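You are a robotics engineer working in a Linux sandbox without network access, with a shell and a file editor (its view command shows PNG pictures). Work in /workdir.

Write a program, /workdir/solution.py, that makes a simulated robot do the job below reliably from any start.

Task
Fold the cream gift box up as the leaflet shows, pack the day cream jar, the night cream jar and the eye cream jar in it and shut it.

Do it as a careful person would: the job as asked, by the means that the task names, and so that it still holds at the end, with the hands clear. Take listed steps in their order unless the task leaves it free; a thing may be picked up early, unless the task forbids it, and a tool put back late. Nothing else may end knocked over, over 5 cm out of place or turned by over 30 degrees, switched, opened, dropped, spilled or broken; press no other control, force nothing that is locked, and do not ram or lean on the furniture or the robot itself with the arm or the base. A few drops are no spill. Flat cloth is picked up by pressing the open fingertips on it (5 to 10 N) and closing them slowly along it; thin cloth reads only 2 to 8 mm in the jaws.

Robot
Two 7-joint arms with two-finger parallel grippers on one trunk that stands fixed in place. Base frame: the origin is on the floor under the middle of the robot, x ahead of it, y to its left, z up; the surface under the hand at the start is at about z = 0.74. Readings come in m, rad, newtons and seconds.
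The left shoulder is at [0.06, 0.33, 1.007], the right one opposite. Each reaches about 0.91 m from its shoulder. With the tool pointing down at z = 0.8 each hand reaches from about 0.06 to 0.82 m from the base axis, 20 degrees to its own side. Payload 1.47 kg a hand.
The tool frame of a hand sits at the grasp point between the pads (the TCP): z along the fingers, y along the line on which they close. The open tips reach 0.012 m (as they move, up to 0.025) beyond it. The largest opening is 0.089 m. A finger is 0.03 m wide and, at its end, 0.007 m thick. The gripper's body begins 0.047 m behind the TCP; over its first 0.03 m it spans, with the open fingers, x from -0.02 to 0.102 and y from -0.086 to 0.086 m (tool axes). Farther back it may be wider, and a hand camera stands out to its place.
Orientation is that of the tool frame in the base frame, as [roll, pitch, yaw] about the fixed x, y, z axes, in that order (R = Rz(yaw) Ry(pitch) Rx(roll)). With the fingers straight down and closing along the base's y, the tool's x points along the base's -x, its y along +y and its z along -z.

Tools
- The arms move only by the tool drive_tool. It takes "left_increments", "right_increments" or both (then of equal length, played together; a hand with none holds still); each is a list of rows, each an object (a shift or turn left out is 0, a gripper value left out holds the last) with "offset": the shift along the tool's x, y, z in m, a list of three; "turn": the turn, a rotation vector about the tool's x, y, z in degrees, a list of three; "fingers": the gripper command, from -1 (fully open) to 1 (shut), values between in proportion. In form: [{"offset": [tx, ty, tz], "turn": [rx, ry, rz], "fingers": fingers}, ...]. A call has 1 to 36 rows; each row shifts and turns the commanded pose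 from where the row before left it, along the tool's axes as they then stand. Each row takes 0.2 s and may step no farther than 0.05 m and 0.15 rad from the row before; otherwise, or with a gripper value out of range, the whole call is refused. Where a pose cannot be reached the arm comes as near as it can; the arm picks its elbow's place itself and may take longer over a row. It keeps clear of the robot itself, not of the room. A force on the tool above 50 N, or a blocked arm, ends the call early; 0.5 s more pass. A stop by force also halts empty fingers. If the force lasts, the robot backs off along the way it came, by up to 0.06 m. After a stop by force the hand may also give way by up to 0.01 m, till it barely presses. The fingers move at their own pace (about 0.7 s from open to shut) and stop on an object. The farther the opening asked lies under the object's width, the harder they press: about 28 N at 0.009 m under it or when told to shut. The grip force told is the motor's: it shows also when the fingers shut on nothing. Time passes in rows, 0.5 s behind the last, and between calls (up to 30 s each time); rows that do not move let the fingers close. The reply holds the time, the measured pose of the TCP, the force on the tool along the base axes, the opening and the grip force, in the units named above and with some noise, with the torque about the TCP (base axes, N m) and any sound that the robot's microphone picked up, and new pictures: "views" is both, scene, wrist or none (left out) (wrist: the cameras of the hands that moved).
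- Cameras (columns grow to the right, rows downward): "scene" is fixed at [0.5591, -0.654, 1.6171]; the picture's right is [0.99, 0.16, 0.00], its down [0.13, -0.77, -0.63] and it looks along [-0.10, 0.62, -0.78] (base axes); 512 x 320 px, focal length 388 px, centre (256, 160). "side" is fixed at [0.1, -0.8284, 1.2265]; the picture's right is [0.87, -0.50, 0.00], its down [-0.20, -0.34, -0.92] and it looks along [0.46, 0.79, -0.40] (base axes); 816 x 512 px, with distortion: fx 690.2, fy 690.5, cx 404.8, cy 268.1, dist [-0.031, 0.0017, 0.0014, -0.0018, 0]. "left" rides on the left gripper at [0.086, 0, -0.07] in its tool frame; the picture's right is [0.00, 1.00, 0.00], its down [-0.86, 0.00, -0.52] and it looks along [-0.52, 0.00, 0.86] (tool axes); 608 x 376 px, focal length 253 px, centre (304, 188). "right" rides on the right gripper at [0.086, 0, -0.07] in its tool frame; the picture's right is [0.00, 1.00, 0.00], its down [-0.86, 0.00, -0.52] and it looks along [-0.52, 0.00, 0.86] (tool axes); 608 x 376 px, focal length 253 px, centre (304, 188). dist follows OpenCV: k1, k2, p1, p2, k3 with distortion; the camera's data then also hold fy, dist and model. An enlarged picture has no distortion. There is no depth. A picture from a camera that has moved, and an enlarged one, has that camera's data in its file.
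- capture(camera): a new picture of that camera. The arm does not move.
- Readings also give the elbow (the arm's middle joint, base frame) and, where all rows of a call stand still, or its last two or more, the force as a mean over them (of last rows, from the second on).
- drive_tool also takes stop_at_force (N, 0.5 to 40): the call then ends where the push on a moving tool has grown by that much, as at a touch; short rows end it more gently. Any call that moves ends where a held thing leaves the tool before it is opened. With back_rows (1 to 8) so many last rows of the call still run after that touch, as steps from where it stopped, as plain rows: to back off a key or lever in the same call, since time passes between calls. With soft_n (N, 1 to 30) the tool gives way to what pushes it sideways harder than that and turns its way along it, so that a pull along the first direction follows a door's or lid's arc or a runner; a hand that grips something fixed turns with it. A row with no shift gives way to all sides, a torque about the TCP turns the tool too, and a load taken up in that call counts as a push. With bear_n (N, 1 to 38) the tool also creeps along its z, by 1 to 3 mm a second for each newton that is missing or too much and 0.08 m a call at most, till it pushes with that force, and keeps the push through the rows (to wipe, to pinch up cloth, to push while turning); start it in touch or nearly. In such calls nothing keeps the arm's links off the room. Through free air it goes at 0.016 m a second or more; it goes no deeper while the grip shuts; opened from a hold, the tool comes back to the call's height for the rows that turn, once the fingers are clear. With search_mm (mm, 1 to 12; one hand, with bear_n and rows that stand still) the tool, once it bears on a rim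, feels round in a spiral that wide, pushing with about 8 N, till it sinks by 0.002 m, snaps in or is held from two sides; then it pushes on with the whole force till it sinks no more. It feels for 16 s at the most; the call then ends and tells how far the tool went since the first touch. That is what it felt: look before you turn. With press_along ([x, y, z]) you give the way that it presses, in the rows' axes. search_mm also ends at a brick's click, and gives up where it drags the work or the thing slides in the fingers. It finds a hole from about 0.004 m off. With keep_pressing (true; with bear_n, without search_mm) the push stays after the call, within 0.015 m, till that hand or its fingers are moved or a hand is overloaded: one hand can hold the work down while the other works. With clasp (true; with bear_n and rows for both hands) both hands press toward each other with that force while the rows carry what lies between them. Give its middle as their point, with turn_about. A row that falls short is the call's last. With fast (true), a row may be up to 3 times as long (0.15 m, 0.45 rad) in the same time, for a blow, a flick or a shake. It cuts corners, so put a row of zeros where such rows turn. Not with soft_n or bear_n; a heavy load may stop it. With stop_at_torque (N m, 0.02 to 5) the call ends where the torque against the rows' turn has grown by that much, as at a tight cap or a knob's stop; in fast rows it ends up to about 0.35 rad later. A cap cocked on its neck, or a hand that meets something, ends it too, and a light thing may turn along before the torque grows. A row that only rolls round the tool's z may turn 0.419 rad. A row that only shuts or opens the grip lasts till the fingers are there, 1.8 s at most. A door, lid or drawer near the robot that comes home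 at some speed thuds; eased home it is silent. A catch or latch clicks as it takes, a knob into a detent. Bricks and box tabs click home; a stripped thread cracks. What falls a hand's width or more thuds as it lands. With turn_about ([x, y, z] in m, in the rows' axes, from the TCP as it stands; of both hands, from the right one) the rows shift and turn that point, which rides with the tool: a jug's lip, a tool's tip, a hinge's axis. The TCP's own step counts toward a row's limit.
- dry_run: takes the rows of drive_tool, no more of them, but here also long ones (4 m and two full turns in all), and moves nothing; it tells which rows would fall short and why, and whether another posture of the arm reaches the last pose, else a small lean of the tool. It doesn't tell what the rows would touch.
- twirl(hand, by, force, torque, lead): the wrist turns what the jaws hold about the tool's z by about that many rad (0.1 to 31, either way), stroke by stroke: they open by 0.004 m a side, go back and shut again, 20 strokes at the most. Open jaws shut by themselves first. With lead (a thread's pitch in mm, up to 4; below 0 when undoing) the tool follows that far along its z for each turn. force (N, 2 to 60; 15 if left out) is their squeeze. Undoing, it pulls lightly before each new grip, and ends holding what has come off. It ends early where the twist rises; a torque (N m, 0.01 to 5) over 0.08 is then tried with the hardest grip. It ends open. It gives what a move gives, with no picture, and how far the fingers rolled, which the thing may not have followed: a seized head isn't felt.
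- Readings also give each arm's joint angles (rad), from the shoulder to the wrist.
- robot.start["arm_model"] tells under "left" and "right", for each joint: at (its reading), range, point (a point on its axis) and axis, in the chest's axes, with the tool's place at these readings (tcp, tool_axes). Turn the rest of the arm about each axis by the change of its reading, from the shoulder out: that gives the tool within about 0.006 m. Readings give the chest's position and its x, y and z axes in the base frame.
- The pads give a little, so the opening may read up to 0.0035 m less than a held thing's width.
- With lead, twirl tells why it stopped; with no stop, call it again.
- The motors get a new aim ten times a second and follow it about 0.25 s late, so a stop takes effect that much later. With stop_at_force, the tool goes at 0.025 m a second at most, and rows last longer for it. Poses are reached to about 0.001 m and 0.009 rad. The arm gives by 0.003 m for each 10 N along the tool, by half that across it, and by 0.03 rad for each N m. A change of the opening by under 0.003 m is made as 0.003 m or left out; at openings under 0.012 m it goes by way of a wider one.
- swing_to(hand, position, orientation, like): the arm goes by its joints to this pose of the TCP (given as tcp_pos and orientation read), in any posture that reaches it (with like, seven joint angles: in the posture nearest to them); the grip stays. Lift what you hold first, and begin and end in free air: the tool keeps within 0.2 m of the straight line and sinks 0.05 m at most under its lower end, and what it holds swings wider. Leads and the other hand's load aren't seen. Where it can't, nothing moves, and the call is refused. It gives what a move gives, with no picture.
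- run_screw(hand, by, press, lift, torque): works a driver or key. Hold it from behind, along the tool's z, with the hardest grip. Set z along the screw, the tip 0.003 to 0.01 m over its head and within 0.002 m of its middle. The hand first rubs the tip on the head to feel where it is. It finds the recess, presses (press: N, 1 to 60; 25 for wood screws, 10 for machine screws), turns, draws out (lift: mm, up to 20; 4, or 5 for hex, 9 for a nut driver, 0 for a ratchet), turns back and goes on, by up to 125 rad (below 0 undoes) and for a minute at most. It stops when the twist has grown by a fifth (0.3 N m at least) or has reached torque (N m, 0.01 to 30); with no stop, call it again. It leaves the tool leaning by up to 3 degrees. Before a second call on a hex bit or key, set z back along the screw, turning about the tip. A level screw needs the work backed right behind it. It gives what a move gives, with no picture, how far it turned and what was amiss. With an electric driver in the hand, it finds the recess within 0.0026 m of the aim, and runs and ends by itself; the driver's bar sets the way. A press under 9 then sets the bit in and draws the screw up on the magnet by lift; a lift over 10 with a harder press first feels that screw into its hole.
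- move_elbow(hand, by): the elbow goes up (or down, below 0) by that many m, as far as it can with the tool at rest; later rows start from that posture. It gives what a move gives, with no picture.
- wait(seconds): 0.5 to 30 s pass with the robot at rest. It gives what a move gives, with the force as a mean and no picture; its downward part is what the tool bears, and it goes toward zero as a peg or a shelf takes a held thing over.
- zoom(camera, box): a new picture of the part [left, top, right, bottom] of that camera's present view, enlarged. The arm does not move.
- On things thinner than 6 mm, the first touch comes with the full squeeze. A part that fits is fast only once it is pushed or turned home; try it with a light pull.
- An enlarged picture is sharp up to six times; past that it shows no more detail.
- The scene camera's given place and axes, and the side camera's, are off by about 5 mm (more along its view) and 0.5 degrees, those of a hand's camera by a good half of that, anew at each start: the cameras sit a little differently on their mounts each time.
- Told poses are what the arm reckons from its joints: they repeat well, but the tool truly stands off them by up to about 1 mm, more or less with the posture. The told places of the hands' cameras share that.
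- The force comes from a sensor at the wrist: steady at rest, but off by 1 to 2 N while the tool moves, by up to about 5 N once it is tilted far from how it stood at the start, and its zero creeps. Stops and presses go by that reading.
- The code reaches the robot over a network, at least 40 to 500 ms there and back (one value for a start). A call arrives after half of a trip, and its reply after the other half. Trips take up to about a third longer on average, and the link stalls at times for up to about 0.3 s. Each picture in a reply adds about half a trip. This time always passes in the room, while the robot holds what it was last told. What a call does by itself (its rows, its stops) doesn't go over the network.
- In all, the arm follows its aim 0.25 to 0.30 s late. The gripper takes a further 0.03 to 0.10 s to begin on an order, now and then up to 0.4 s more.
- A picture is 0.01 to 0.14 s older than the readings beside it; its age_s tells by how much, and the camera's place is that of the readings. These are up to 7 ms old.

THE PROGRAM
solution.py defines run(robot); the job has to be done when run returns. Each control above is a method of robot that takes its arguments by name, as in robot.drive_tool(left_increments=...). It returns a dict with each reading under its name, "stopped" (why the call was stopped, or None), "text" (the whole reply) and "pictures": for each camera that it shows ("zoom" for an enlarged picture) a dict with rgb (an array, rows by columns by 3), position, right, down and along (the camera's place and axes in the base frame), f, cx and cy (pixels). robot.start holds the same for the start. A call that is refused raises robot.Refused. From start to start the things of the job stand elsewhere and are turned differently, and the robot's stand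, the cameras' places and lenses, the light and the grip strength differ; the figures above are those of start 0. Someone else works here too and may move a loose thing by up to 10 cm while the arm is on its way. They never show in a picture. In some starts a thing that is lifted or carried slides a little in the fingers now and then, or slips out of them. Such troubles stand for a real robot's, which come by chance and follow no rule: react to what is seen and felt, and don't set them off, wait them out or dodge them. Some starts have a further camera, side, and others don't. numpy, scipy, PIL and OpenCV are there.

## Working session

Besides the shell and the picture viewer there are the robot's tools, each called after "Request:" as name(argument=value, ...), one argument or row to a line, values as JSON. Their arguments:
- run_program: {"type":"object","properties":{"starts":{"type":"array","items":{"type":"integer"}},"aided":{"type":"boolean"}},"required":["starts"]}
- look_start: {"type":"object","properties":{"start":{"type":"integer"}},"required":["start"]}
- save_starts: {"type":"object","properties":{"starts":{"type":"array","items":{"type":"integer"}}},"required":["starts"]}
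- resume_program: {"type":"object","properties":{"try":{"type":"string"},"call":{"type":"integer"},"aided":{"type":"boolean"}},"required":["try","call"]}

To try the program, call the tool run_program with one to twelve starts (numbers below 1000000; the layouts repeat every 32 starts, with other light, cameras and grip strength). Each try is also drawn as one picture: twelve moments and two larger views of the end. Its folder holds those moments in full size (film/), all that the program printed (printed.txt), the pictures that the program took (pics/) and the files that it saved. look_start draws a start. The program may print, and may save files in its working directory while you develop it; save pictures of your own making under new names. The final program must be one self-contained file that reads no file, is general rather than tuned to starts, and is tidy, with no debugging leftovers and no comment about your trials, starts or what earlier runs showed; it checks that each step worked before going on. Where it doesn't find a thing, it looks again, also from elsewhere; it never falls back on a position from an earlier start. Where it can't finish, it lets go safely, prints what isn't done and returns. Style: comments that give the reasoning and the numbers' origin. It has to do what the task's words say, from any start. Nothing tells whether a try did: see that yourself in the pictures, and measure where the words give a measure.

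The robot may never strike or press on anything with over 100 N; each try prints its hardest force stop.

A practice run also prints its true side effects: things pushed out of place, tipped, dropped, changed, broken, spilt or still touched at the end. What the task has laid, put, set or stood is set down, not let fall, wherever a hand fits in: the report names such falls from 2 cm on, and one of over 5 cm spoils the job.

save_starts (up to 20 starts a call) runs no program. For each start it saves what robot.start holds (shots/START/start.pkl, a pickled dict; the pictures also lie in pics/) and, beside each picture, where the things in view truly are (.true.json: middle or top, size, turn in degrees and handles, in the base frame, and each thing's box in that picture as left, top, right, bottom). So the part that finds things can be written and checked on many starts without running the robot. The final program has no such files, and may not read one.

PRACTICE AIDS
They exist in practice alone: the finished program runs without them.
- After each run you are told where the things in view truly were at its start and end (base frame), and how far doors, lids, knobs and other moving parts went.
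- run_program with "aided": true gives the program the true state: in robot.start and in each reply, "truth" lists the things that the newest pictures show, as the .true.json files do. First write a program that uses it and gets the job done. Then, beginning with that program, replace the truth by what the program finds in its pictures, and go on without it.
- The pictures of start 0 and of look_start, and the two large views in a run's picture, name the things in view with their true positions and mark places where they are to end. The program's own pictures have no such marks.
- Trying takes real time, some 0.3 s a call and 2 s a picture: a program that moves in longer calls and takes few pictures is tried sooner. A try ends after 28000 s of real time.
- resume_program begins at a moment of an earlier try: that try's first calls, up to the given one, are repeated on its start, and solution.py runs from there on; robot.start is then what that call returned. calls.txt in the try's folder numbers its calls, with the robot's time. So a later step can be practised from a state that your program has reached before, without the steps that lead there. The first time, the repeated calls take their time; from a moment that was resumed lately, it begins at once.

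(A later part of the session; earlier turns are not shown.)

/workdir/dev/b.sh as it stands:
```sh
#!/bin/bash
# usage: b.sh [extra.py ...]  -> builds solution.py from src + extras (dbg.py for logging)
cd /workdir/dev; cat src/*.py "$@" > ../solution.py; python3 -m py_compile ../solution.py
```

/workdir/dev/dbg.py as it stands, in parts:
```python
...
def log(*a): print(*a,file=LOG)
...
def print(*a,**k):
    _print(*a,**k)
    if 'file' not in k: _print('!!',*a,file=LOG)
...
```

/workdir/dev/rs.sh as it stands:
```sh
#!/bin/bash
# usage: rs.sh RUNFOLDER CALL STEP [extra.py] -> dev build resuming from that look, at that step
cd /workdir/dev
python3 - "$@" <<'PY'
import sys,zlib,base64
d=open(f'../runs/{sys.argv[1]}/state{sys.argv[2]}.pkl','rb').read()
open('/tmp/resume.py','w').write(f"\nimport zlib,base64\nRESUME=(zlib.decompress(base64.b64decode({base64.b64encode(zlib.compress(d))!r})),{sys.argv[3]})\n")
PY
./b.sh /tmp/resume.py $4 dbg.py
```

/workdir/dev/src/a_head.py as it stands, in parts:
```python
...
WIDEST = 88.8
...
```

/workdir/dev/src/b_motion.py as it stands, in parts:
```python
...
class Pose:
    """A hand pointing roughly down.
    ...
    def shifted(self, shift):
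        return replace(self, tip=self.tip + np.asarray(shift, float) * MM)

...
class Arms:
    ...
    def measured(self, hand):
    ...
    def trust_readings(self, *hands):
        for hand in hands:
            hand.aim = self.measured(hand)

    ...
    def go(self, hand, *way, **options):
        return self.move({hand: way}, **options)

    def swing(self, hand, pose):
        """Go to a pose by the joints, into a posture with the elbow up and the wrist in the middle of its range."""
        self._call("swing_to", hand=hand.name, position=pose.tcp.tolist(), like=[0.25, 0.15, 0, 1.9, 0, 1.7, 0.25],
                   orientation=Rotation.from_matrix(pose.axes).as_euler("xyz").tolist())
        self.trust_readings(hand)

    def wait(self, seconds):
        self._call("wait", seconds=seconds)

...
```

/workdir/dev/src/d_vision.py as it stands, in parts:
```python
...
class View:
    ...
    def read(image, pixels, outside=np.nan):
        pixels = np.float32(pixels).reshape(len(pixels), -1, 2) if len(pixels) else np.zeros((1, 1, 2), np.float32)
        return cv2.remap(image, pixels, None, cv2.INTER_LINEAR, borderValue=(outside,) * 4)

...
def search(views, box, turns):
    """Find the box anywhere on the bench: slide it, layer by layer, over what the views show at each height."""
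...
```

```bash
cd /workdir/dev
cat > sumlog.py <<'EOF'
import sys,glob,re
for d in sorted(glob.glob(f'/workdir/runs/{sys.argv[1]}_start*')):
    try: L=open(d+'/log.txt').read().split('\n')
    except: print(d,'no log'); continue
    step=None; looks={}; out=[]; ag=[]; offs=[]; pos=[]; val={}
    for l in L:
        if l.startswith('== '): step=int(l.split()[1]); continue
        if ' look at' in l:
            looks[step]=looks.get(step,0)+1; ag.append((float(re.search(r'agree (\S+)',l)[1]),step)); pos.append(re.search(r'at (\[.*?\] \S+)',l)[1])
            for k,v in re.findall(r' (\w+)=(-?\d+\(-?\d+\))',l):
                if k in('fs','ns','front','fw','nw','flap','lid') and step in(2,3,6,10,11,12,17): out.append(f'{k}{v}') if '-v' in sys.argv else 0
        elif ' off ' in l: offs.append(l.split()[-1])
        elif 'STOP' in l and ('left the tool' in l and step==7 or 'as much as was asked' in l and step in(1,14,15,16)): pass
        elif 'click' in l: out.append(f'click@{step}')
        elif 'moved' in l or 'picked' in l or 'survey' in l or 'is folded' in l or not l.strip(): pass
        elif 'edge' in l and 'place' in l: out.append('edge '+l.split()[1][:5])
        elif 'shut?' in l: out.append(re.sub(r'np.float\d+|[() ]','',l)[:22])
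        else: out.append(f'<{step}>'+l.strip()[:150])
    print(d.split('/')[-1],'looks',{k:v for k,v in looks.items() if v>1},'minagree',min(ag) if ag else '','off',' '.join(offs),'end',pos[-1:] ,'|',' | '.join(out))
EOF
python3 sumlog.py 034 -v; cat ../runs/034_start58/joints.txt | cut -c1-170 | sed 's/  */ /g' | head -48
```

```text
034_start37 looks {1: 3} minagree (0.98, 3) off 0.8 -1.2 1.6 1.3 -1.2 0.6 end ['[571.5 -40. ] 90.0'] | edge 0.404 | fs83(83) | front42(41) | click@8 | fw91(90) | nw91(90) | flap72(70) | lid94(90) | flap86(88) | shut?True91.0,0.942404
034_start41 looks {1: 2} minagree (0.97, 3) off -0.4 -1.7 3.5 0.1 0.4 -0.8 end ['[525.8  27.1] -90.7'] | edge 0.304 | fs83(83) | front43(42) | click@8 | fw91(90) | nw91(90) | flap71(72) | lid93(90) | flap87(88) | shut?True91.0,0.917988
034_start46 looks {1: 3} minagree (0.98, 3) off 1.3 -1.6 2.0 1.1 0.2 0.6 end ['[565.6 -34.5] 89.0'] | edge 0.399 | fs83(83) | front43(43) | click@7 | fw91(92) | nw93(92) | flap71(72) | lid92(90) | flap88(88) | shut?True89.5,0.956446
034_start50 looks {1: 3} minagree (0.97, 6) off 2.0 -1.5 2.6 2.1 -1.9 0.1 end ['[574.1  38.5] -90.0'] | edge 0.404 | fs83(82) | front31(40) | click@8 | fw90(90) | nw90(90) | flap72(74) | lid94(90) | flap86(88) | shut?True92.0,0.944929
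034_start58 looks {1: 2, 7: 2} minagree (0.92, 7) off 1.1 -2.5 3.2 1.1 -1.7 -0.6 end ['[526.4 -31.4] 90.6'] | edge 0.349 | fs83(81) | front29(41) | click@8 | fw90(90) | nw89(88) | flap71(70) | lid93(90) | flap87(88) | shut?True89.5,0.789590
034_start64 looks {1: 2} minagree (0.98, 3) off -0.2 -2.4 2.1 1.2 -0.9 1.2 end ['[526.8  38.9] -88.8'] | edge 0.304 | fs83(82) | front42(42) | click@8 | fw92(92) | nw93(92) | flap72(72) | lid93(90) | flap86(88) | shut?True90.5,0.961133
5 l [ 570. 200. 1000.] h0 [ 0.3 0.2 -0.1 1.7 0. 1.3 0.2] el129 d0 r [ 570. -200. 1000.] h0 [ 0.3 0.2 -0.1 1.7 0. 1.3 0.2] el129 d1
16 r [ 508. -144. 910.] h0 [ 0.6 0.1 -0.2 2. 0. 1. 0.4] el129 d1 l [500. 360. 960.] h0 [ 0.3 -0.1 -0.3 2.1 -0. 1.1 -0. ] el130 d1
30 r [ 435. -138. 910.] h0 [ 0.5 -0.1 -0.1 2.3 -0. 1. 0.5] el130 d1 l [500. 360. 960.] h0 [ 0.3 -0.1 -0.3 2.1 -0. 1.1 -0. ] el130 d1
44 l [550. 130. 955.] h0 [ 0.5 0.2 -0.1 1.8 0. 1.1 0.4] el128 d1 r [ 550. -170. 955.] h0 [ 0.4 0.2 -0. 1.8 0. 1.1 0.3] el129 d1
49 l [572. 147. 910.] h0 [ 0.4 0.3 -0.1 1.8 0.1 1. 0.2] el128 d1 r [572. -79. 910.] h0 [0.4 0.3 0. 1.7 0.1 1.1 0.4] el127 d1
63 l [550. 130. 955.] h0 [ 1. 0.3 -0.7 1.8 0.2 1.2 0.3] el128 d1 r [ 550. -170. 955.] h0 [ 0.2 0.1 0.1 1.9 -0. 1.1 0.3] el129 d1
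68 l [477. -29. 910.] h-119 [ 1.2 0.1 -0.6 2.2 0.6 0.6 -1.9] el130 d1 r [631. -33. 910.] h91 [ 0.3 0.8 0.3 1.1 -0.2 1.4 -1. ] el118 d2
86 l [550. 130. 955.] h0 [ 1. 0.3 -0.7 1.8 0.2 1.2 0.3] el128 d0 r [ 550. -170. 955.] h0 [ 0.2 0.2 0.1 1.9 -0. 1.1 0.3] el129 d1
91 l [561. -29. 910.] h0 [ 0.9 0.5 -0.5 1.6 0.8 1.2 0.1] el124 d0 r [407. -36. 910.] h90 [ 0.4 -0.1 0.3 2.2 -0.1 0.9 -0.8] el130 d1
109 l [550. 130. 955.] h0 [ 1. 0.3 -0.7 1.8 0.2 1.2 0.3] el128 d5 r [ 550. -170. 955.] h0 [ 0.1 0.2 0.2 1.8 -0. 1.1 0.3] el129 d2
114 l [521. -1. 910.] h0 [ 0.9 0.2 -0.5 2. 0.9 0.9 -0.1] el128 d6 r [ 643. -114. 910.] h0 [0.1 0.5 0.2 1.5 0.1 1.1 0.2] el124 d1
125 r [ 400. -115. 910.] h0 [ 0.1 -0.3 0.3 2.4 0.3 0.9 0.2] el130 d1
133 l [550. 130. 955.] h0 [ 1. 0.2 -0.7 1.8 0.2 1.2 0.3] el128 d2 r [ 550. -170. 955.] h0 [ 0.1 0.2 0.2 1.9 -0. 1.1 0.3] el129 d2
138 r [522. -72. 910.] h1 [ 0.1 0.1 0.3 2.1 0.7 0.9 -0.2] el129 d1 l [642. 42. 910.] h1 [ 0.7 0.6 -0.5 1.3 0.5 1.2 0.2] el122 d1
149 l [399. 39. 910.] h1 [ 1.1 -0.1 -0.4 2.3 0.1 0.8 0.6] el130 d2
157 l [550. 130. 955.] h0 [ 0.9 0.2 -0.5 1.8 0.1 1.2 0.3] el128 d2 r [ 550. -170. 955.] h0 [ 0.1 0.2 0.2 1.9 -0. 1.1 0.3] el129 d1
162 l [521. -3. 910.] h0 [ 0.9 0.2 -0.5 2. 0.9 0.9 -0.2] el128 d1 r [ 522. -161. 910.] h0 [0.1 0.1 0.2 2.1 0.1 1. 0.3] el129 d1
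181 l [550. 130. 955.] h0 [ 0.9 0.2 -0.6 1.8 0.1 1.2 0.3] el128 d2 r [ 550. -170. 955.] h0 [-0.1 0.2 0.5 1.8 -0.1 1.1 0.4] el129 d1
186 l [522. -3. 910.] h1 [ 0.8 0.2 -0.4 2. 0.9 0.8 -0.1] el128 d1 r [ 525. -187. 910.] h1 [-0.3 0.1 0.5 2.1 0.3 1. 0. ] el130 d1
211 l [550. 130. 955.] h0 [ 0.9 0.2 -0.5 1.8 0.1 1.2 0.3] el128 d1 r [ 550. -170. 955.] h0 [ 0.2 0.2 0.1 1.9 -0. 1.1 0.3] el129 d1
216 l [521. -3. 910.] h1 [ 0.8 0.2 -0.4 2. 0.9 0.8 -0.1] el128 d1 r [ 523. -187. 910.] h1 [0.1 0. 0. 2.1 0.3 1. 0. ] el130 d1
240 l [550. 130. 955.] h0 [ 0.9 0.2 -0.5 1.8 0.1 1.2 0.3] el128 d1 r [ 550. -170. 955.] h0 [ 0.5 0.2 -0.2 1.9 0. 1.1 0.3] el129 d0
245 l [523. -92. 910.] h1 [ 1. 0.6 -0.3 1.3 0.2 1.2 0.6] el122 d3 r [ 500. -360. 960.] h0 [ 0.3 -0.1 -0.4 2.1 -0. 1.1 -0. ] el130 d0
248 l [523. -92. 910.] h1 [ 1. 0.6 -0.4 1.3 0.2 1.2 0.6] el122 d2
258 l [550. 130. 955.] h0 [ 0.8 0.2 -0.5 1.8 0.1 1.2 0.3] el128 d1 r [ 550. -170. 955.] h0 [ 0.5 0.2 -0.2 1.9 0. 1.1 0.3] el129 d0
263 l [523. -91. 910.] h1 [ 1. 0.6 -0.3 1.3 0.2 1.2 0.6] el122 d2 r [ 500. -360. 960.] h0 [ 0.3 -0.1 -0.3 2.1 -0. 1.1 -0. ] el130 d1
266 l [523. -91. 910.] h1 [ 1. 0.6 -0.4 1.3 0.2 1.2 0.6] el122 d2
279 l [550. 130. 955.] h0 [ 0.4 0.2 0. 1.8 -0. 1.2 0.4] el128 d2 r [ 550. -170. 955.] h0 [ 0.4 0.2 -0.1 1.9 0. 1.1 0.3] el129 d1
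284 r [479. 126. 910.] h121 [ 0.8 0.3 0. 1.8 0.2 0.8 -1.5] el127 d1 l [628. 130. 910.] h-89 [ 0.2 0.6 0.2 1.3 -0.1 1.4 -1.2] el122 d2
302 l [550. 130. 955.] h0 [ 0.4 0.2 0. 1.8 -0. 1.1 0.4] el128 d1 r [ 550. -170. 955.] h0 [ 0.4 0.1 -0.1 1.9 0. 1.1 0.3] el129 d2
307 r [560. 128. 910.] h1 [0.6 0.7 0. 1.3 0.3 1.1 0.5] el121 d4 l [411. 127. 910.] h-89 [ 0.5 -0.3 0.1 2.4 -0.1 0.9 -1. ] el130 d1
325 l [550. 130. 955.] h0 [ 0.3 0.2 0.1 1.8 -0. 1.1 0.4] el128 d1 r [ 550. -170. 955.] h0 [ 0.4 0.2 -0.1 1.9 0. 1.1 0.3] el129 d7
330 r [523. 80. 910.] h1 [0.7 0.4 0. 1.7 0.3 0.9 0.5] el125 d9 l [521. 195. 910.] h1 [0.2 0. 0. 2.1 0.1 1. 0.2] el130 d1
350 l [550. 130. 955.] h0 [ 0.1 0.2 0.3 1.8 -0.1 1.2 0.4] el128 d1 r [ 550. -170. 955.] h0 [ 0.4 0.2 -0.1 1.8 0. 1.1 0.3] el129 d1
355 l [525. 26. 910.] h1 [-0. 0.2 0.4 2.1 1. 0.8 -0.4] el128 d2 r [ 500. -360. 960.] h0 [ 0.2 -0.1 -0.3 2.1 -0. 1.1 -0. ] el130 d2
358 l [525. 26. 910.] h1 [-0. 0.2 0.4 2.1 1. 0.8 -0.4] el128 d1
369 l [550. 130. 955.] h0 [ 0.6 0.2 -0.2 1.8 0. 1.1 0.4] el128 d1 r [ 550. -170. 955.] h0 [ 0.4 0.2 -0.1 1.8 0. 1.1 0.3] el129 d1
374 l [701. 293. 910.] h0 [ 0.2 0.7 -0.3 1.2 0.2 1.3 -0. ] el121 d2 r [ 500. -360. 960.] h0 [ 0.2 -0.1 -0.2 2.1 -0. 1.1 -0. ] el130 d2
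388 l [550. 130. 955.] h0 [ 0.7 0.2 -0.3 1.8 0.1 1.1 0.3] el128 d2 r [ 550. -170. 955.] h0 [ 0.4 0.2 -0. 1.8 0. 1.1 0.3] el129 d1
393 r [ 505. -309. 910.] h0 [ 0.2 -0. -0.2 2.2 -0. 1. 0.1] el130 d1 l [500. 360. 960.] h0 [ 0.4 -0.1 -0.5 2.1 -0.1 1.1 -0. ] el130 d2
407 l [550. 130. 955.] h0 [ 0.6 0.2 -0.3 1.8 0.1 1.1 0.3] el128 d1 r [ 550. -170. 955.] h0 [ 0.4 0.2 -0.1 1.9 0. 1.1 0.3] el129 d0
412 r [ 425. -260. 910.] h0 [ 0.3 -0.3 -0.1 2.5 -0.1 1. 0.2] el130 d1 l [500. 360. 960.] h0 [ 0.4 -0.1 -0.4 2.1 -0. 1.1 -0. ] el130 d2
426 l [550. 130. 955.] h0 [ 0.6 0.2 -0.2 1.8 0. 1.1 0.3] el128 d1 r [ 550. -170. 955.] h0 [ 0.4 0.2 -0.1 1.9 0. 1.1 0.3] el129 d0
431 r [527. -83. 910.] h1 [ 0.3 0.1 -0.1 2.1 0.8 0.9 -0.2] el129 d1 l [522. 181. 910.] h1 [ 0.2 0.2 -0.3 2.1 1.1 1.3 -0.7] el128 d1
450 l [550. 130. 955.] h0 [ 0.6 0.2 -0.2 1.8 0.1 1.1 0.3] el128 d2 r [ 550. -170. 955.] h0 [0.3 0.2 0. 1.9 0. 1.1 0.3] el129 d0
```

```bash
cd /workdir/runs; sed -n '/== 6/,/== 9/p' 034_start58/log.txt | cut -c1-200; grep -h -A1 'picked' 034_start{37,50}/log.txt | grep picked | cut -c1-60 | tr '\n' ';'; grep -h STOP 034_*/log.txt | cut -c8-90 | sed 's/[0-9]\+/N/g' | sort | uniq -c
```

```text
== 6 fold up the front wall
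  [172] off 3.2
[183] t=370 look at [522.3 -37.4] 90.9 agree 0.97 err [0.3 1.2] 0.9 front=29(41) rim=36(18) inner=2(0) nbe=86(86)
== 7 roll the front wall over the ears
  [205] STOP stopped in row 4 (right hand): the held thing left the tool; the commanded pose is now the measured one
[213] t=434 look at [521.6 -37.3] 90.7 agree 0.92 err [-0.   1.4] 0.2 front=48(45) rim=54(36) inner=3(24) fs=83(89)
  [229] STOP stopped in row 14 (right hand): the held thing left the tool; the commanded pose is now the measured one
  [231] STOP stopped in row 4 (right hand): the held thing left the tool; the commanded pose is now the measured one
[242] t=498 look at [522.4 -39.2] 90.6 agree 1.00 err [-0.7  0.1] 0.5 front=89(90) rim=80(82) inner=99(97) fs=88(89) ffe=90(90)
== 8 seat its tabs
  [253] TEXT heard: click, click
[260] t=525 look at [522.5 -38.1] 90.8 agree 1.00 err [-0.1  0.1] 0.1
== 9 fold up the back wall
  [23] picked day w=41.5 head 0.0 [0.2 2. ];  [364] picked day w=41.5 head 0.0 [0.6 0.6];  [383] picked night w=41.5 head 0.0 [-0.6  1.4];  [402] picked eye w=41.5 head 0.0 [-1.  -0.8];  [23] picked day w=41.6 head 0.0 [ 0.9 -0. ];  [364] picked day w=42.0 head 0.0 [ 0.7 -1.4];  [383] picked night w=42.0 head 0.0 [-0.9 -1.5];  [402] picked eye w=41.6 head 0.0 [-0.5 -1.7];      6  STOP stopped in row N (left hand): the force on the tool changed by as much as was
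      1  STOP stopped in row N (left hand): the held thing left the tool; the commanded po
     11  STOP stopped in row N (right hand): the force on the tool changed by as much as wa
      1  STOP stopped in row N (right hand): the held thing left the tool; the commanded p
      2  STOP stopped in row N (right hand): the held thing left the tool; the commanded po
      3 STOP stopped in row N (left hand): the force on the tool changed by as much as was 
      6 STOP stopped in row N (right hand): the force on the tool changed by as much as was
```

```bash
cd /workdir/dev; python3 - <<'EOF'
s=open('sumlog.py').read()
s=s.replace("    for l in L:\n","    held=None\n    for l in L:\n        if 'picked' in l: held=(l.split()[2],int(re.search(r'\\[(\\d+)',l)[1]))\n        if ' moved ' in l and not l.startswith('!!'):\n            n=int(re.search(r'\\[(\\d+)',l)[1])\n            if 'jar' in l and not(held and held[0] in l and n<held[1]+4) or 'jar' not in l and step not in(1,9,13): out.append(f'<{step}>'+l.strip())\n")
s=s.replace("elif 'moved' in l or","elif ' moved ' in l and not l.startswith('!!') or")
open('sumlog.py','w').write(s)
EOF
python3 sumlog.py 034 | cut -d'|' -f2-; python3 sumlog.py 030 | grep -o '<[0-9]*>\[[0-9]*\] moved[^|]*'; grep -h 'moved cream gift' ../runs/034*/log.txt | grep -v -e ' 9[01]$' -e ' 5[012]$' | grep -v '0.78[0-9]' | cut -c1-110
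```

```text
 edge 0.404 | click@8 | shut?True91.0,0.942404
 edge 0.304 | click@8 | shut?True91.0,0.917988
 edge 0.399 | click@7 | shut?True89.5,0.956446
 edge 0.404 | click@8 | shut?True92.0,0.944929
 edge 0.349 | click@8 | shut?True89.5,0.789590
 edge 0.304 | click@8 | shut?True90.5,0.961133
  [44] moved cream gift box [0.579, -0.113, 0.742] [0.555, -0.039, 0.742] -12.0 0
  [44] moved cream gift box [0.457, 0.014, 0.742] [0.52, 0.04, 0.742] -180.0 0
  [58] moved cream gift box [0.555, 0.119, 0.742] [0.577, -0.037, 0.742] 23.0 0
  [44] moved cream gift box [0.583, -0.094, 0.742] [0.582, 0.037, 0.742] 156.0 0
  [58] moved cream gift box [0.548, 0.034, 0.742] [0.504, -0.035, 0.743] -21.0 0
  [58] moved cream gift box [0.587, 0.023, 0.742] [0.521, 0.039, 0.742] 180.0 0
```

```bash
cd /workdir/dev; cat > /tmp/y.py <<'EOF'

def run(robot):
    np.set_printoptions(precision=1, suppress=True)
    a=Arms(robot); h=a.left; home=Pose(np.array([0.6,0.25,0.95]),0.0,np.zeros(2),WIDEST)
    def rep(t): print(t,(a.measured(h).tip-h.aim.tip)*1000,[l[:230] for l in a.reply['text'].split('\n') if 'reach' in l],a.reply['stopped'])
    a.swing(h,home); a.go(h,home); rep('home')
    a.go(h,home.shifted([210,0,0])); rep('out')
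    a.go(h,home); rep('back'); a.wait(0.5); rep('rest')
    a.trust_readings(h); a.go(h,home.shifted([210,0,0]),home); rep('out and back'); a.wait(0.5); rep('rest')
EOF
./b.sh /tmp/y.py
```

```text
(no output)
```

Request:
resume_program(
  try="034_start58",
  call=2,
  aided=true,
)

```text
start 58: the program ran to its end; ended at 21 s after 7 calls; force stops 0; side effects: none; picture: runs/035_start58/film.png
truly, at the start (base frame, m): cream gift box middle [0.548, 0.033, 0.741], turned -90.0 degrees; day cream jar middle [0.704, 0.293, 0.752], turned 60.0 degrees; cream gift box inside top [0.55, 0.033, 0.743], turned -90.0 degrees; night cream jar middle [0.437, -0.138, 0.752], turned -156.0 degrees; eye cream jar middle [0.51, -0.144, 0.752], turned 95.0 degrees; cream gift box left front ear middle [0.468, 0.146, 0.741], turned to -0.0 degrees (shut 90.0, open 0.0); cream gift box left side middle [0.548, 0.147, 0.741], turned to 0.0 degrees (shut 90.0, open 0.0); cream gift box inner wall middle [0.42, 0.033, 0.741], turned to 0.0 degrees (shut 90.0, open 0.0); cream gift box wall top middle [0.445, 0.033, 0.741], turned to -0.0 degrees (shut 90.0, open 0.0); cream gift box front wall middle [0.47, 0.033, 0.741], turned to -0.0 degrees (shut 90.0, open 0.0); cream gift box right front ear middle [0.468, -0.08, 0.741], turned to -0.0 degrees (shut 90.0, open 0.0); cream gift box right side middle [0.548, -0.08, 0.741], turned to 0.0 degrees (shut 90.0, open 0.0); cream gift box left back ear middle [0.626, 0.146, 0.741], turned to 0.0 degrees (shut 90.0, open 0.0); cream gift box back wall middle [0.626, 0.033, 0.741], turned to -0.0 degrees (shut 90.0, open 0.0); cream gift box right back ear middle [0.626, -0.08, 0.741], turned to 0.0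 degrees (shut 90.0, open 0.0); cream gift box left lid wing middle [0.702, 0.136, 0.741], turned to 0.0 degrees (shut 90.0, open 0.0)
truly, at the end (base frame, m): cream gift box middle [0.548, 0.033, 0.741], turned -90.0 degrees; day cream jar middle [0.704, 0.293, 0.752], turned 60.0 degrees; cream gift box inside top [0.55, 0.033, 0.743], turned -90.0 degrees; night cream jar middle [0.437, -0.138, 0.752], turned -156.0 degrees; eye cream jar middle [0.51, -0.144, 0.752], turned 95.0 degrees; cream gift box left lid wing middle [0.702, 0.136, 0.741], turned to 0.0 degrees (shut 90.0, open 0.0); cream gift box left back ear middle [0.626, 0.146, 0.741], turned to 0.0 degrees (shut 90.0, open 0.0); cream gift box right side middle [0.548, -0.08, 0.741], turned to 0.0 degrees (shut 90.0, open 0.0); cream gift box right back ear middle [0.626, -0.08, 0.741], turned to 0.0 degrees (shut 90.0, open 0.0); cream gift box lid flap middle [0.768, 0.033, 0.741], turned to 0.0 degrees (shut 90.0, open 0.0); cream gift box right front ear middle [0.468, -0.08, 0.741], turned to -0.0 degrees (shut 90.0, open 0.0); cream gift box lid middle [0.699, 0.033, 0.741], turned to -0.0 degrees (shut 90.0, open 0.0); cream gift box left side middle [0.548, 0.147, 0.741], turned to 0.0 degrees (shut 90.0, open 0.0); cream gift box right lid wing middle [0.702, -0.069, 0.741], turned to 0.0 degrees (shut 90.0, open 0.0); cream gift box back wall middle [0.626, 0.033, 0.741], turned to -0.0 degrees (shut 90.0, open 0.0); cream gift box front wall middle [0.47, 0.033, 0.741], turned to -0.0 degrees (shut 90.0, open 0.0)
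truly, parts that move: cream gift box left front ear turns from 90 (shut) to 0 (open) degrees: -0 at the start, -0 to -0 on the way, -0 at the end; cream gift box left side turns from 90 (shut) to 0 (open) degrees: 0 at the start, 0 to 0 on the way, 0 at the end; cream gift box inner wall turns from 90 (shut) to 0 (open) degrees: 0 at the start, 0 to 0 on the way, 0 at the end; cream gift box wall top turns from 90 (shut) to 0 (open) degrees: -0 at the start, -0 to -0 on the way, -0 at the end; cream gift box front wall turns from 90 (shut) to 0 (open) degrees: -0 at the start, -0 to -0 on the way, -0 at the end; cream gift box right front ear turns from 90 (shut) to 0 (open) degrees: -0 at the start, -0 to -0 on the way, -0 at the end; cream gift box right side turns from 90 (shut) to 0 (open) degrees: 0 at the start, 0 to 0 on the way, 0 at the end; cream gift box left back ear turns from 90 (shut) to 0 (open) degrees: 0 at the start, 0 to 0 on the way, 0 at the end
home [-0.4 -0.1  0.2] [] None
out [-61.5   0.8  -1.5] ['left hand out of reach, approached as far as the arm can: row 5 (row 5: the arm is stretched; short by 0.027 m and 0.0 rad)'] None
back [-62.    1.2  -0.7] [] None
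rest [-62.    1.1  -0.7] [] None
out and back [147.7  -0.    0. ] ['left hand out of reach, approached as far as the arm can: row 6 (row 6: the arm is stretched; short by 0.024 m and 0.0 rad)'] None
rest [147.7   0.1  -0.3] [] None
```

```bash
cd /workdir/dev; wc -l src/*.py; cat b.sh; cat src/a_head.py src/b_motion.py
```

```text
   35 src/a_head.py
  157 src/b_motion.py
   98 src/c_box.py
  322 src/d_vision.py
  120 src/e_plan.py
  620 src/f_job.py
 1352 total
#!/bin/bash
# usage: b.sh [extra.py ...]  -> builds solution.py from src + extras (dbg.py for logging)
cd /workdir/dev; cat src/*.py "$@" > ../solution.py; python3 -m py_compile ../solution.py
import itertools
import math
import re
from dataclasses import dataclass, field, replace

import cv2
import numpy as np
from scipy.optimize import least_squares
from scipy.spatial.transform import Rotation

MM = 0.001
TABLE = 0.740
CARD = 2.9
MID = CARD / 2
WIDEST = 88.8


class Failure(Exception):
    """A step that could not be done."""


def turn_of(rotvec):
    return cv2.Rodrigues(np.asarray(rotvec, float))[0]


def rotvec_of(matrix):
    return Rotation.from_matrix(matrix).as_rotvec()


def polar(degrees):
    return np.array([math.cos(math.radians(degrees)), math.sin(math.radians(degrees))])


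def wrapped(degrees):
    return (degrees + 180.0) % 360.0 - 180.0


def tip_length(opening):
    """How far the fingertips stand out beyond the TCP (mm); the linkage draws them back as it opens."""
    return float(np.interp(opening, [0, 22, 44, 60, 75, WIDEST], [24.3, 24.7, 23.5, 20.8, 17.0, 12.3]))


@dataclass
class Pose:
    """A hand pointing roughly down.

    tip      the point midway between the fingertips (base frame, m)
    heading  the way to which the hand's camera stands out (degrees from the base's x)
    lean     the way to which the gripper's body leans, times the angle (degrees)
    opening  between the pads (mm)
    """
    tip: np.ndarray
    heading: float
    lean: np.ndarray
    opening: float

    @property
    def axes(self):
        lean, heading = np.radians(self.lean), math.radians(self.heading)
        return turn_of([-lean[1], lean[0], 0.0]) @ turn_of([0.0, 0.0, heading]) @ np.diag([1.0, -1.0, -1.0])

    @property
    def tcp(self):
        return self.tip - self.axes[:, 2] * tip_length(self.opening) * MM

    def toward(self, other, share):
        return Pose(*(a + (b - a) * share for a, b in zip(vars(self).values(), vars(other).values())))

    def shifted(self, shift):
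        return replace(self, tip=self.tip + np.asarray(shift, float) * MM)

    def at_height(self, height):
        return replace(self, tip=np.array([self.tip[0], self.tip[1], TABLE + height * MM]))


class Hand:
    def __init__(self, name, side):
        self.name, self.side = name, side
        self.shoulder = np.array([0.06, 0.33 * side])
        self.aim = None
        self.mount = np.zeros(6)
        self.unload = np.zeros(3)

    def reach(self, pose):
        wrist = pose.tip - pose.axes[:, 2] * 0.27
        return float(np.linalg.norm(wrist[:2] - self.shoulder))


class Arms:
    def __init__(self, robot):
        self.robot = robot
        self.reply = robot.start
        self.left, self.right = Hand("left", 1), Hand("right", -1)
        self.hands = (self.left, self.right)
        self.clicks = 0
        for hand in self.hands:
            hand.aim = self.measured(hand)

    def measured(self, hand):
        axes = Rotation.from_euler("xyz", self.reply[hand.name + "_orientation"]).as_matrix()
        opening = self.opening(hand) if hand.aim is None else hand.aim.opening
        up = -axes[:, 2]
        lean = up[:2] / max(np.linalg.norm(up[:2]), 1e-9) * math.acos(min(up[2], 1.0))
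        ahead = turn_of([lean[1], -lean[0], 0.0]) @ axes[:, 0]
        middle = -40.0 * hand.side
        heading = middle + wrapped(math.degrees(math.atan2(ahead[1], ahead[0])) - middle)
        tip = np.array(self.reply[hand.name + "_tcp_pos"]) + axes[:, 2] * tip_length(opening) * MM
        return Pose(tip, heading, np.degrees(lean), opening)

    def opening(self, hand):
        return self.reply[hand.name + "_width"] / MM

    def force(self, hand):
        return np.array(self.reply[hand.name + "_force"], float)

    def trust_readings(self, *hands):
        for hand in hands:
            hand.aim = self.measured(hand)

    @staticmethod
    def _steps(start, way, step, turn):
        poses = []
        for goal in way:
            swing = abs(goal.heading - start.heading) + np.linalg.norm(goal.lean - start.lean)
            shift = max(np.linalg.norm(goal.tip - start.tip), np.linalg.norm(goal.tcp - start.tcp)) / MM
            count = max(1, math.ceil(shift / step - 1e-6), math.ceil(swing / turn - 1e-6))
            poses += [start.toward(goal, (i + 1) / count) for i in range(count)]
            start = goal
        return poses

    @staticmethod
    def _rows(hand, poses):
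        rows = []
        for pose in poses:
            axes = hand.aim.axes
            rows.append({"offset": (axes.T @ (pose.tcp - hand.aim.tcp)).tolist(),
                         "turn": np.degrees(rotvec_of(axes.T @ pose.axes)).tolist()})
            if abs(pose.opening - hand.aim.opening) > 1e-6:
                rows[-1]["fingers"] = float(np.clip(1 - 2 * pose.opening / WIDEST, -1, 1))
            hand.aim = pose
        return rows

    def _call(self, tool, **arguments):
        try:
            self.reply = getattr(self.robot, tool)(**arguments)
        except self.robot.Refused as refusal:
            self.trust_readings(*self.hands)
            raise Failure(f"the robot refused a move ({refusal})") from refusal
        self.clicks += "".join(re.findall(r"heard:.*", self.reply["text"])).count("click")
        return self.reply

    def move(self, ways, step=40.0, turn=8.0, carrying=False, **options):
        """Drive each hand through its poses, by at most `step` mm and `turn` degrees a row.

        Tells whether the touch that stop_at_force asks for ended the move; any other stop is a Failure.
        """
        plans = {hand: self._steps(hand.aim, way, step, turn) for hand, way in ways.items()}
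        count = max(map(len, plans.values()))
        plans = {hand: plan + plan[-1:] * (count - len(plan)) for hand, plan in plans.items()}
        for first in range(0, count, 36):
            rows = {hand.name + "_increments": self._rows(hand, plan[first:first + 36]) for hand, plan in plans.items()}
            stopped = self._call("drive_tool", **rows, **options)["stopped"]
            if not stopped:
                continue
            row = re.search(r"row (\d+)", stopped)
            last = min(first + int(row.group(1)) - 1, count - 1) if row else first
            for hand, plan in plans.items():
                hand.aim = plan[last]
            self.trust_readings(*plans)
            # Card that brushes both pads and slides off counts as a lost load; that is no reason to stop.
            if "left the tool" in stopped and not carrying:
                rest = {hand: plan[last + 1:] for hand, plan in plans.items()}
                return last + 1 < count and self.move(rest, step, turn, **options)
            if "stop_at_force" in options and "left the tool" not in stopped:
                return True
            raise Failure(stopped)
        return False

    def go(self, hand, *way, **options):
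        return self.move({hand: way}, **options)

    def swing(self, hand, pose):
        """Go to a pose by the joints, into a posture with the elbow up and the wrist in the middle of its range."""
        self._call("swing_to", hand=hand.name, position=pose.tcp.tolist(), like=[0.25, 0.15, 0, 1.9, 0, 1.7, 0.25],
                   orientation=Rotation.from_matrix(pose.axes).as_euler("xyz").tolist())
        self.trust_readings(hand)

    def wait(self, seconds):
        self._call("wait", seconds=seconds)

    def picture(self, hand):
        return self.robot.capture(camera=hand.name)["pictures"][hand.name]
```

```bash
cd /workdir/dev; cat src/c_box.py
```

```text
def _mirrored(half):
    return half + [(-u, v) for u, v in reversed(half)]


def _cut_pattern():
    """name -> (parent, a point of the crease, the way outward, outline), measured on the flat blank (mm)."""
    panels = {
        "base": (None, None, None, _mirrored([(91.5, -56.5), (91.5, 56.5)])),
        "front": ("base", (0, -56.5), (0, -1), _mirrored([(92, -99.6), (92, -56.5)])),
        "rim": ("front", (0, -99.6), (0, -1), _mirrored([(92, -106.5), (92, -99.6)])),
        "inner": ("rim", (0, -106.5), (0, -1),
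                  _mirrored([(32.5, -146.5), (34, -150.8), (65.5, -150.8), (67, -146.5), (86, -146.5), (89, -106.5)])),
        "back": ("base", (0, 56.5), (0, 1), _mirrored([(91.5, 56.5), (91.5, 99.6)])),
        "lid": ("back", (0, 99.6), (0, 1), _mirrored([(87, 99.6), (87, 202.7)])),
        "flap": ("lid", (0, 202.7), (0, 1), _mirrored([(82.5, 202.7), (70.5, 237)])),
    }
    halves = {
        "side": ("base", (91.5, 0), (1, 0), [(91.5, -53.2), (134.7, -53.2), (134.7, 53.2), (91.5, 53.2)]),
        "front ear": ("side", (0, -53.2), (0, -1), [(95, -53.2), (95, -109.5), (123, -109.5), (133, -89), (133, -53.2)]),
        "back ear": ("side", (0, 53.2), (0, 1), [(95, 53.2), (133, 53.2), (133, 84), (123, 103.4), (95, 103.4)]),
        "wing": ("lid", (87, 0), (1, 0), [(87, 105), (93, 106), (98.5, 109), (107, 117.5), (115, 129.5), (122, 144),
                                          (122, 182.5), (87, 196)]),
    }
    for end, sign in END.items():
        for name, (parent, crease, way, outline) in halves.items():
            panels[f"{end} {name}"] = (f"{end} side" if parent == "side" else parent, (sign * crease[0], crease[1]),
                                       (sign * way[0], way[1]), [(sign * u, v) for u, v in outline][::sign])
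    return panels


END = {"far": 1, "near": -1}
PANELS = _cut_pattern()


def _crease_turn(name, degrees):
    _, crease, way, _ = PANELS[name]
    matrix, pivot = np.eye(4), np.array([*crease, MID])
    matrix[:3, :3] = turn_of(np.array([way[1], -way[0], 0.0]) * math.radians(degrees))
    matrix[:3, 3] = pivot - matrix[:3, :3] @ pivot
    return matrix


@dataclass(frozen=True)
class Box:
    """Where the box lies and how far each crease is folded (degrees); it also serves as a frame.

    The frame counts mm from the middle of the base on the table: v toward the lid, u across and away
    from the robot. The blank is symmetric in u, so the same moves serve, mirrored, with the lid to
    the left (side +1) or to the right (side -1). The angle "tilt" rears the tray up about the back crease.
    """
    centre: np.ndarray
    lid_angle: float
    side: int = 1
    angles: dict = field(default_factory=dict)

    @property
    def u_angle(self):
        return wrapped(self.lid_angle - 90.0 * self.side)

    @property
    def plane(self):
        return np.column_stack([polar(self.u_angle), polar(self.lid_angle)])

    def angle(self, name):
        return self.angles.get(name, 0.0)

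    def bent(self, angles):
        return replace(self, angles={**self.angles, **angles})

    def way(self, u, v, z=0.0):
        return np.array([*(self.plane @ [u, v]), z])

    def point(self, u, v, z=0.0):
        return np.array([*self.centre, TABLE]) + self.way(u, v, z) * MM

    def local(self, point):
        return self.plane.T @ (np.asarray(point)[:2] - self.centre) / MM

    def pose(self, at, heading=0.0, lean=(0.0, 0.0), opening=0.0, pad=None):
        """The pose with the fingertips at `at`, or the lower edge of the pad that lies to the way `pad`."""
        pose = Pose(self.point(*at), self.u_angle + self.side * heading, self.plane @ lean, opening)
        if pad is not None:
            across = pose.axes[:, 1]
            pose.tip -= across * np.sign(across @ self.way(*pad)) * opening / 2 * MM
        return pose

    def placed(self):
        """For each panel the 3x4 map from the flat blank (mm) to the base frame (m)."""
        frame = np.column_stack([self.way(MM, 0), self.way(0, MM), self.way(0, 0, MM), self.point(0, 0)])
        # Rearing the tray is the same bend of the back crease as raising the back wall.
        angles = {**self.angles, "back": self.angle("back") + self.angle("tilt")}
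        maps = {"base": frame @ _crease_turn("back", -self.angle("tilt"))}
        for name, (parent, *_) in PANELS.items():
            if parent:
                maps[name] = maps[parent] @ _crease_turn(name, angles.get(name, 0.0))
        return np.array(list(maps.values()))
```

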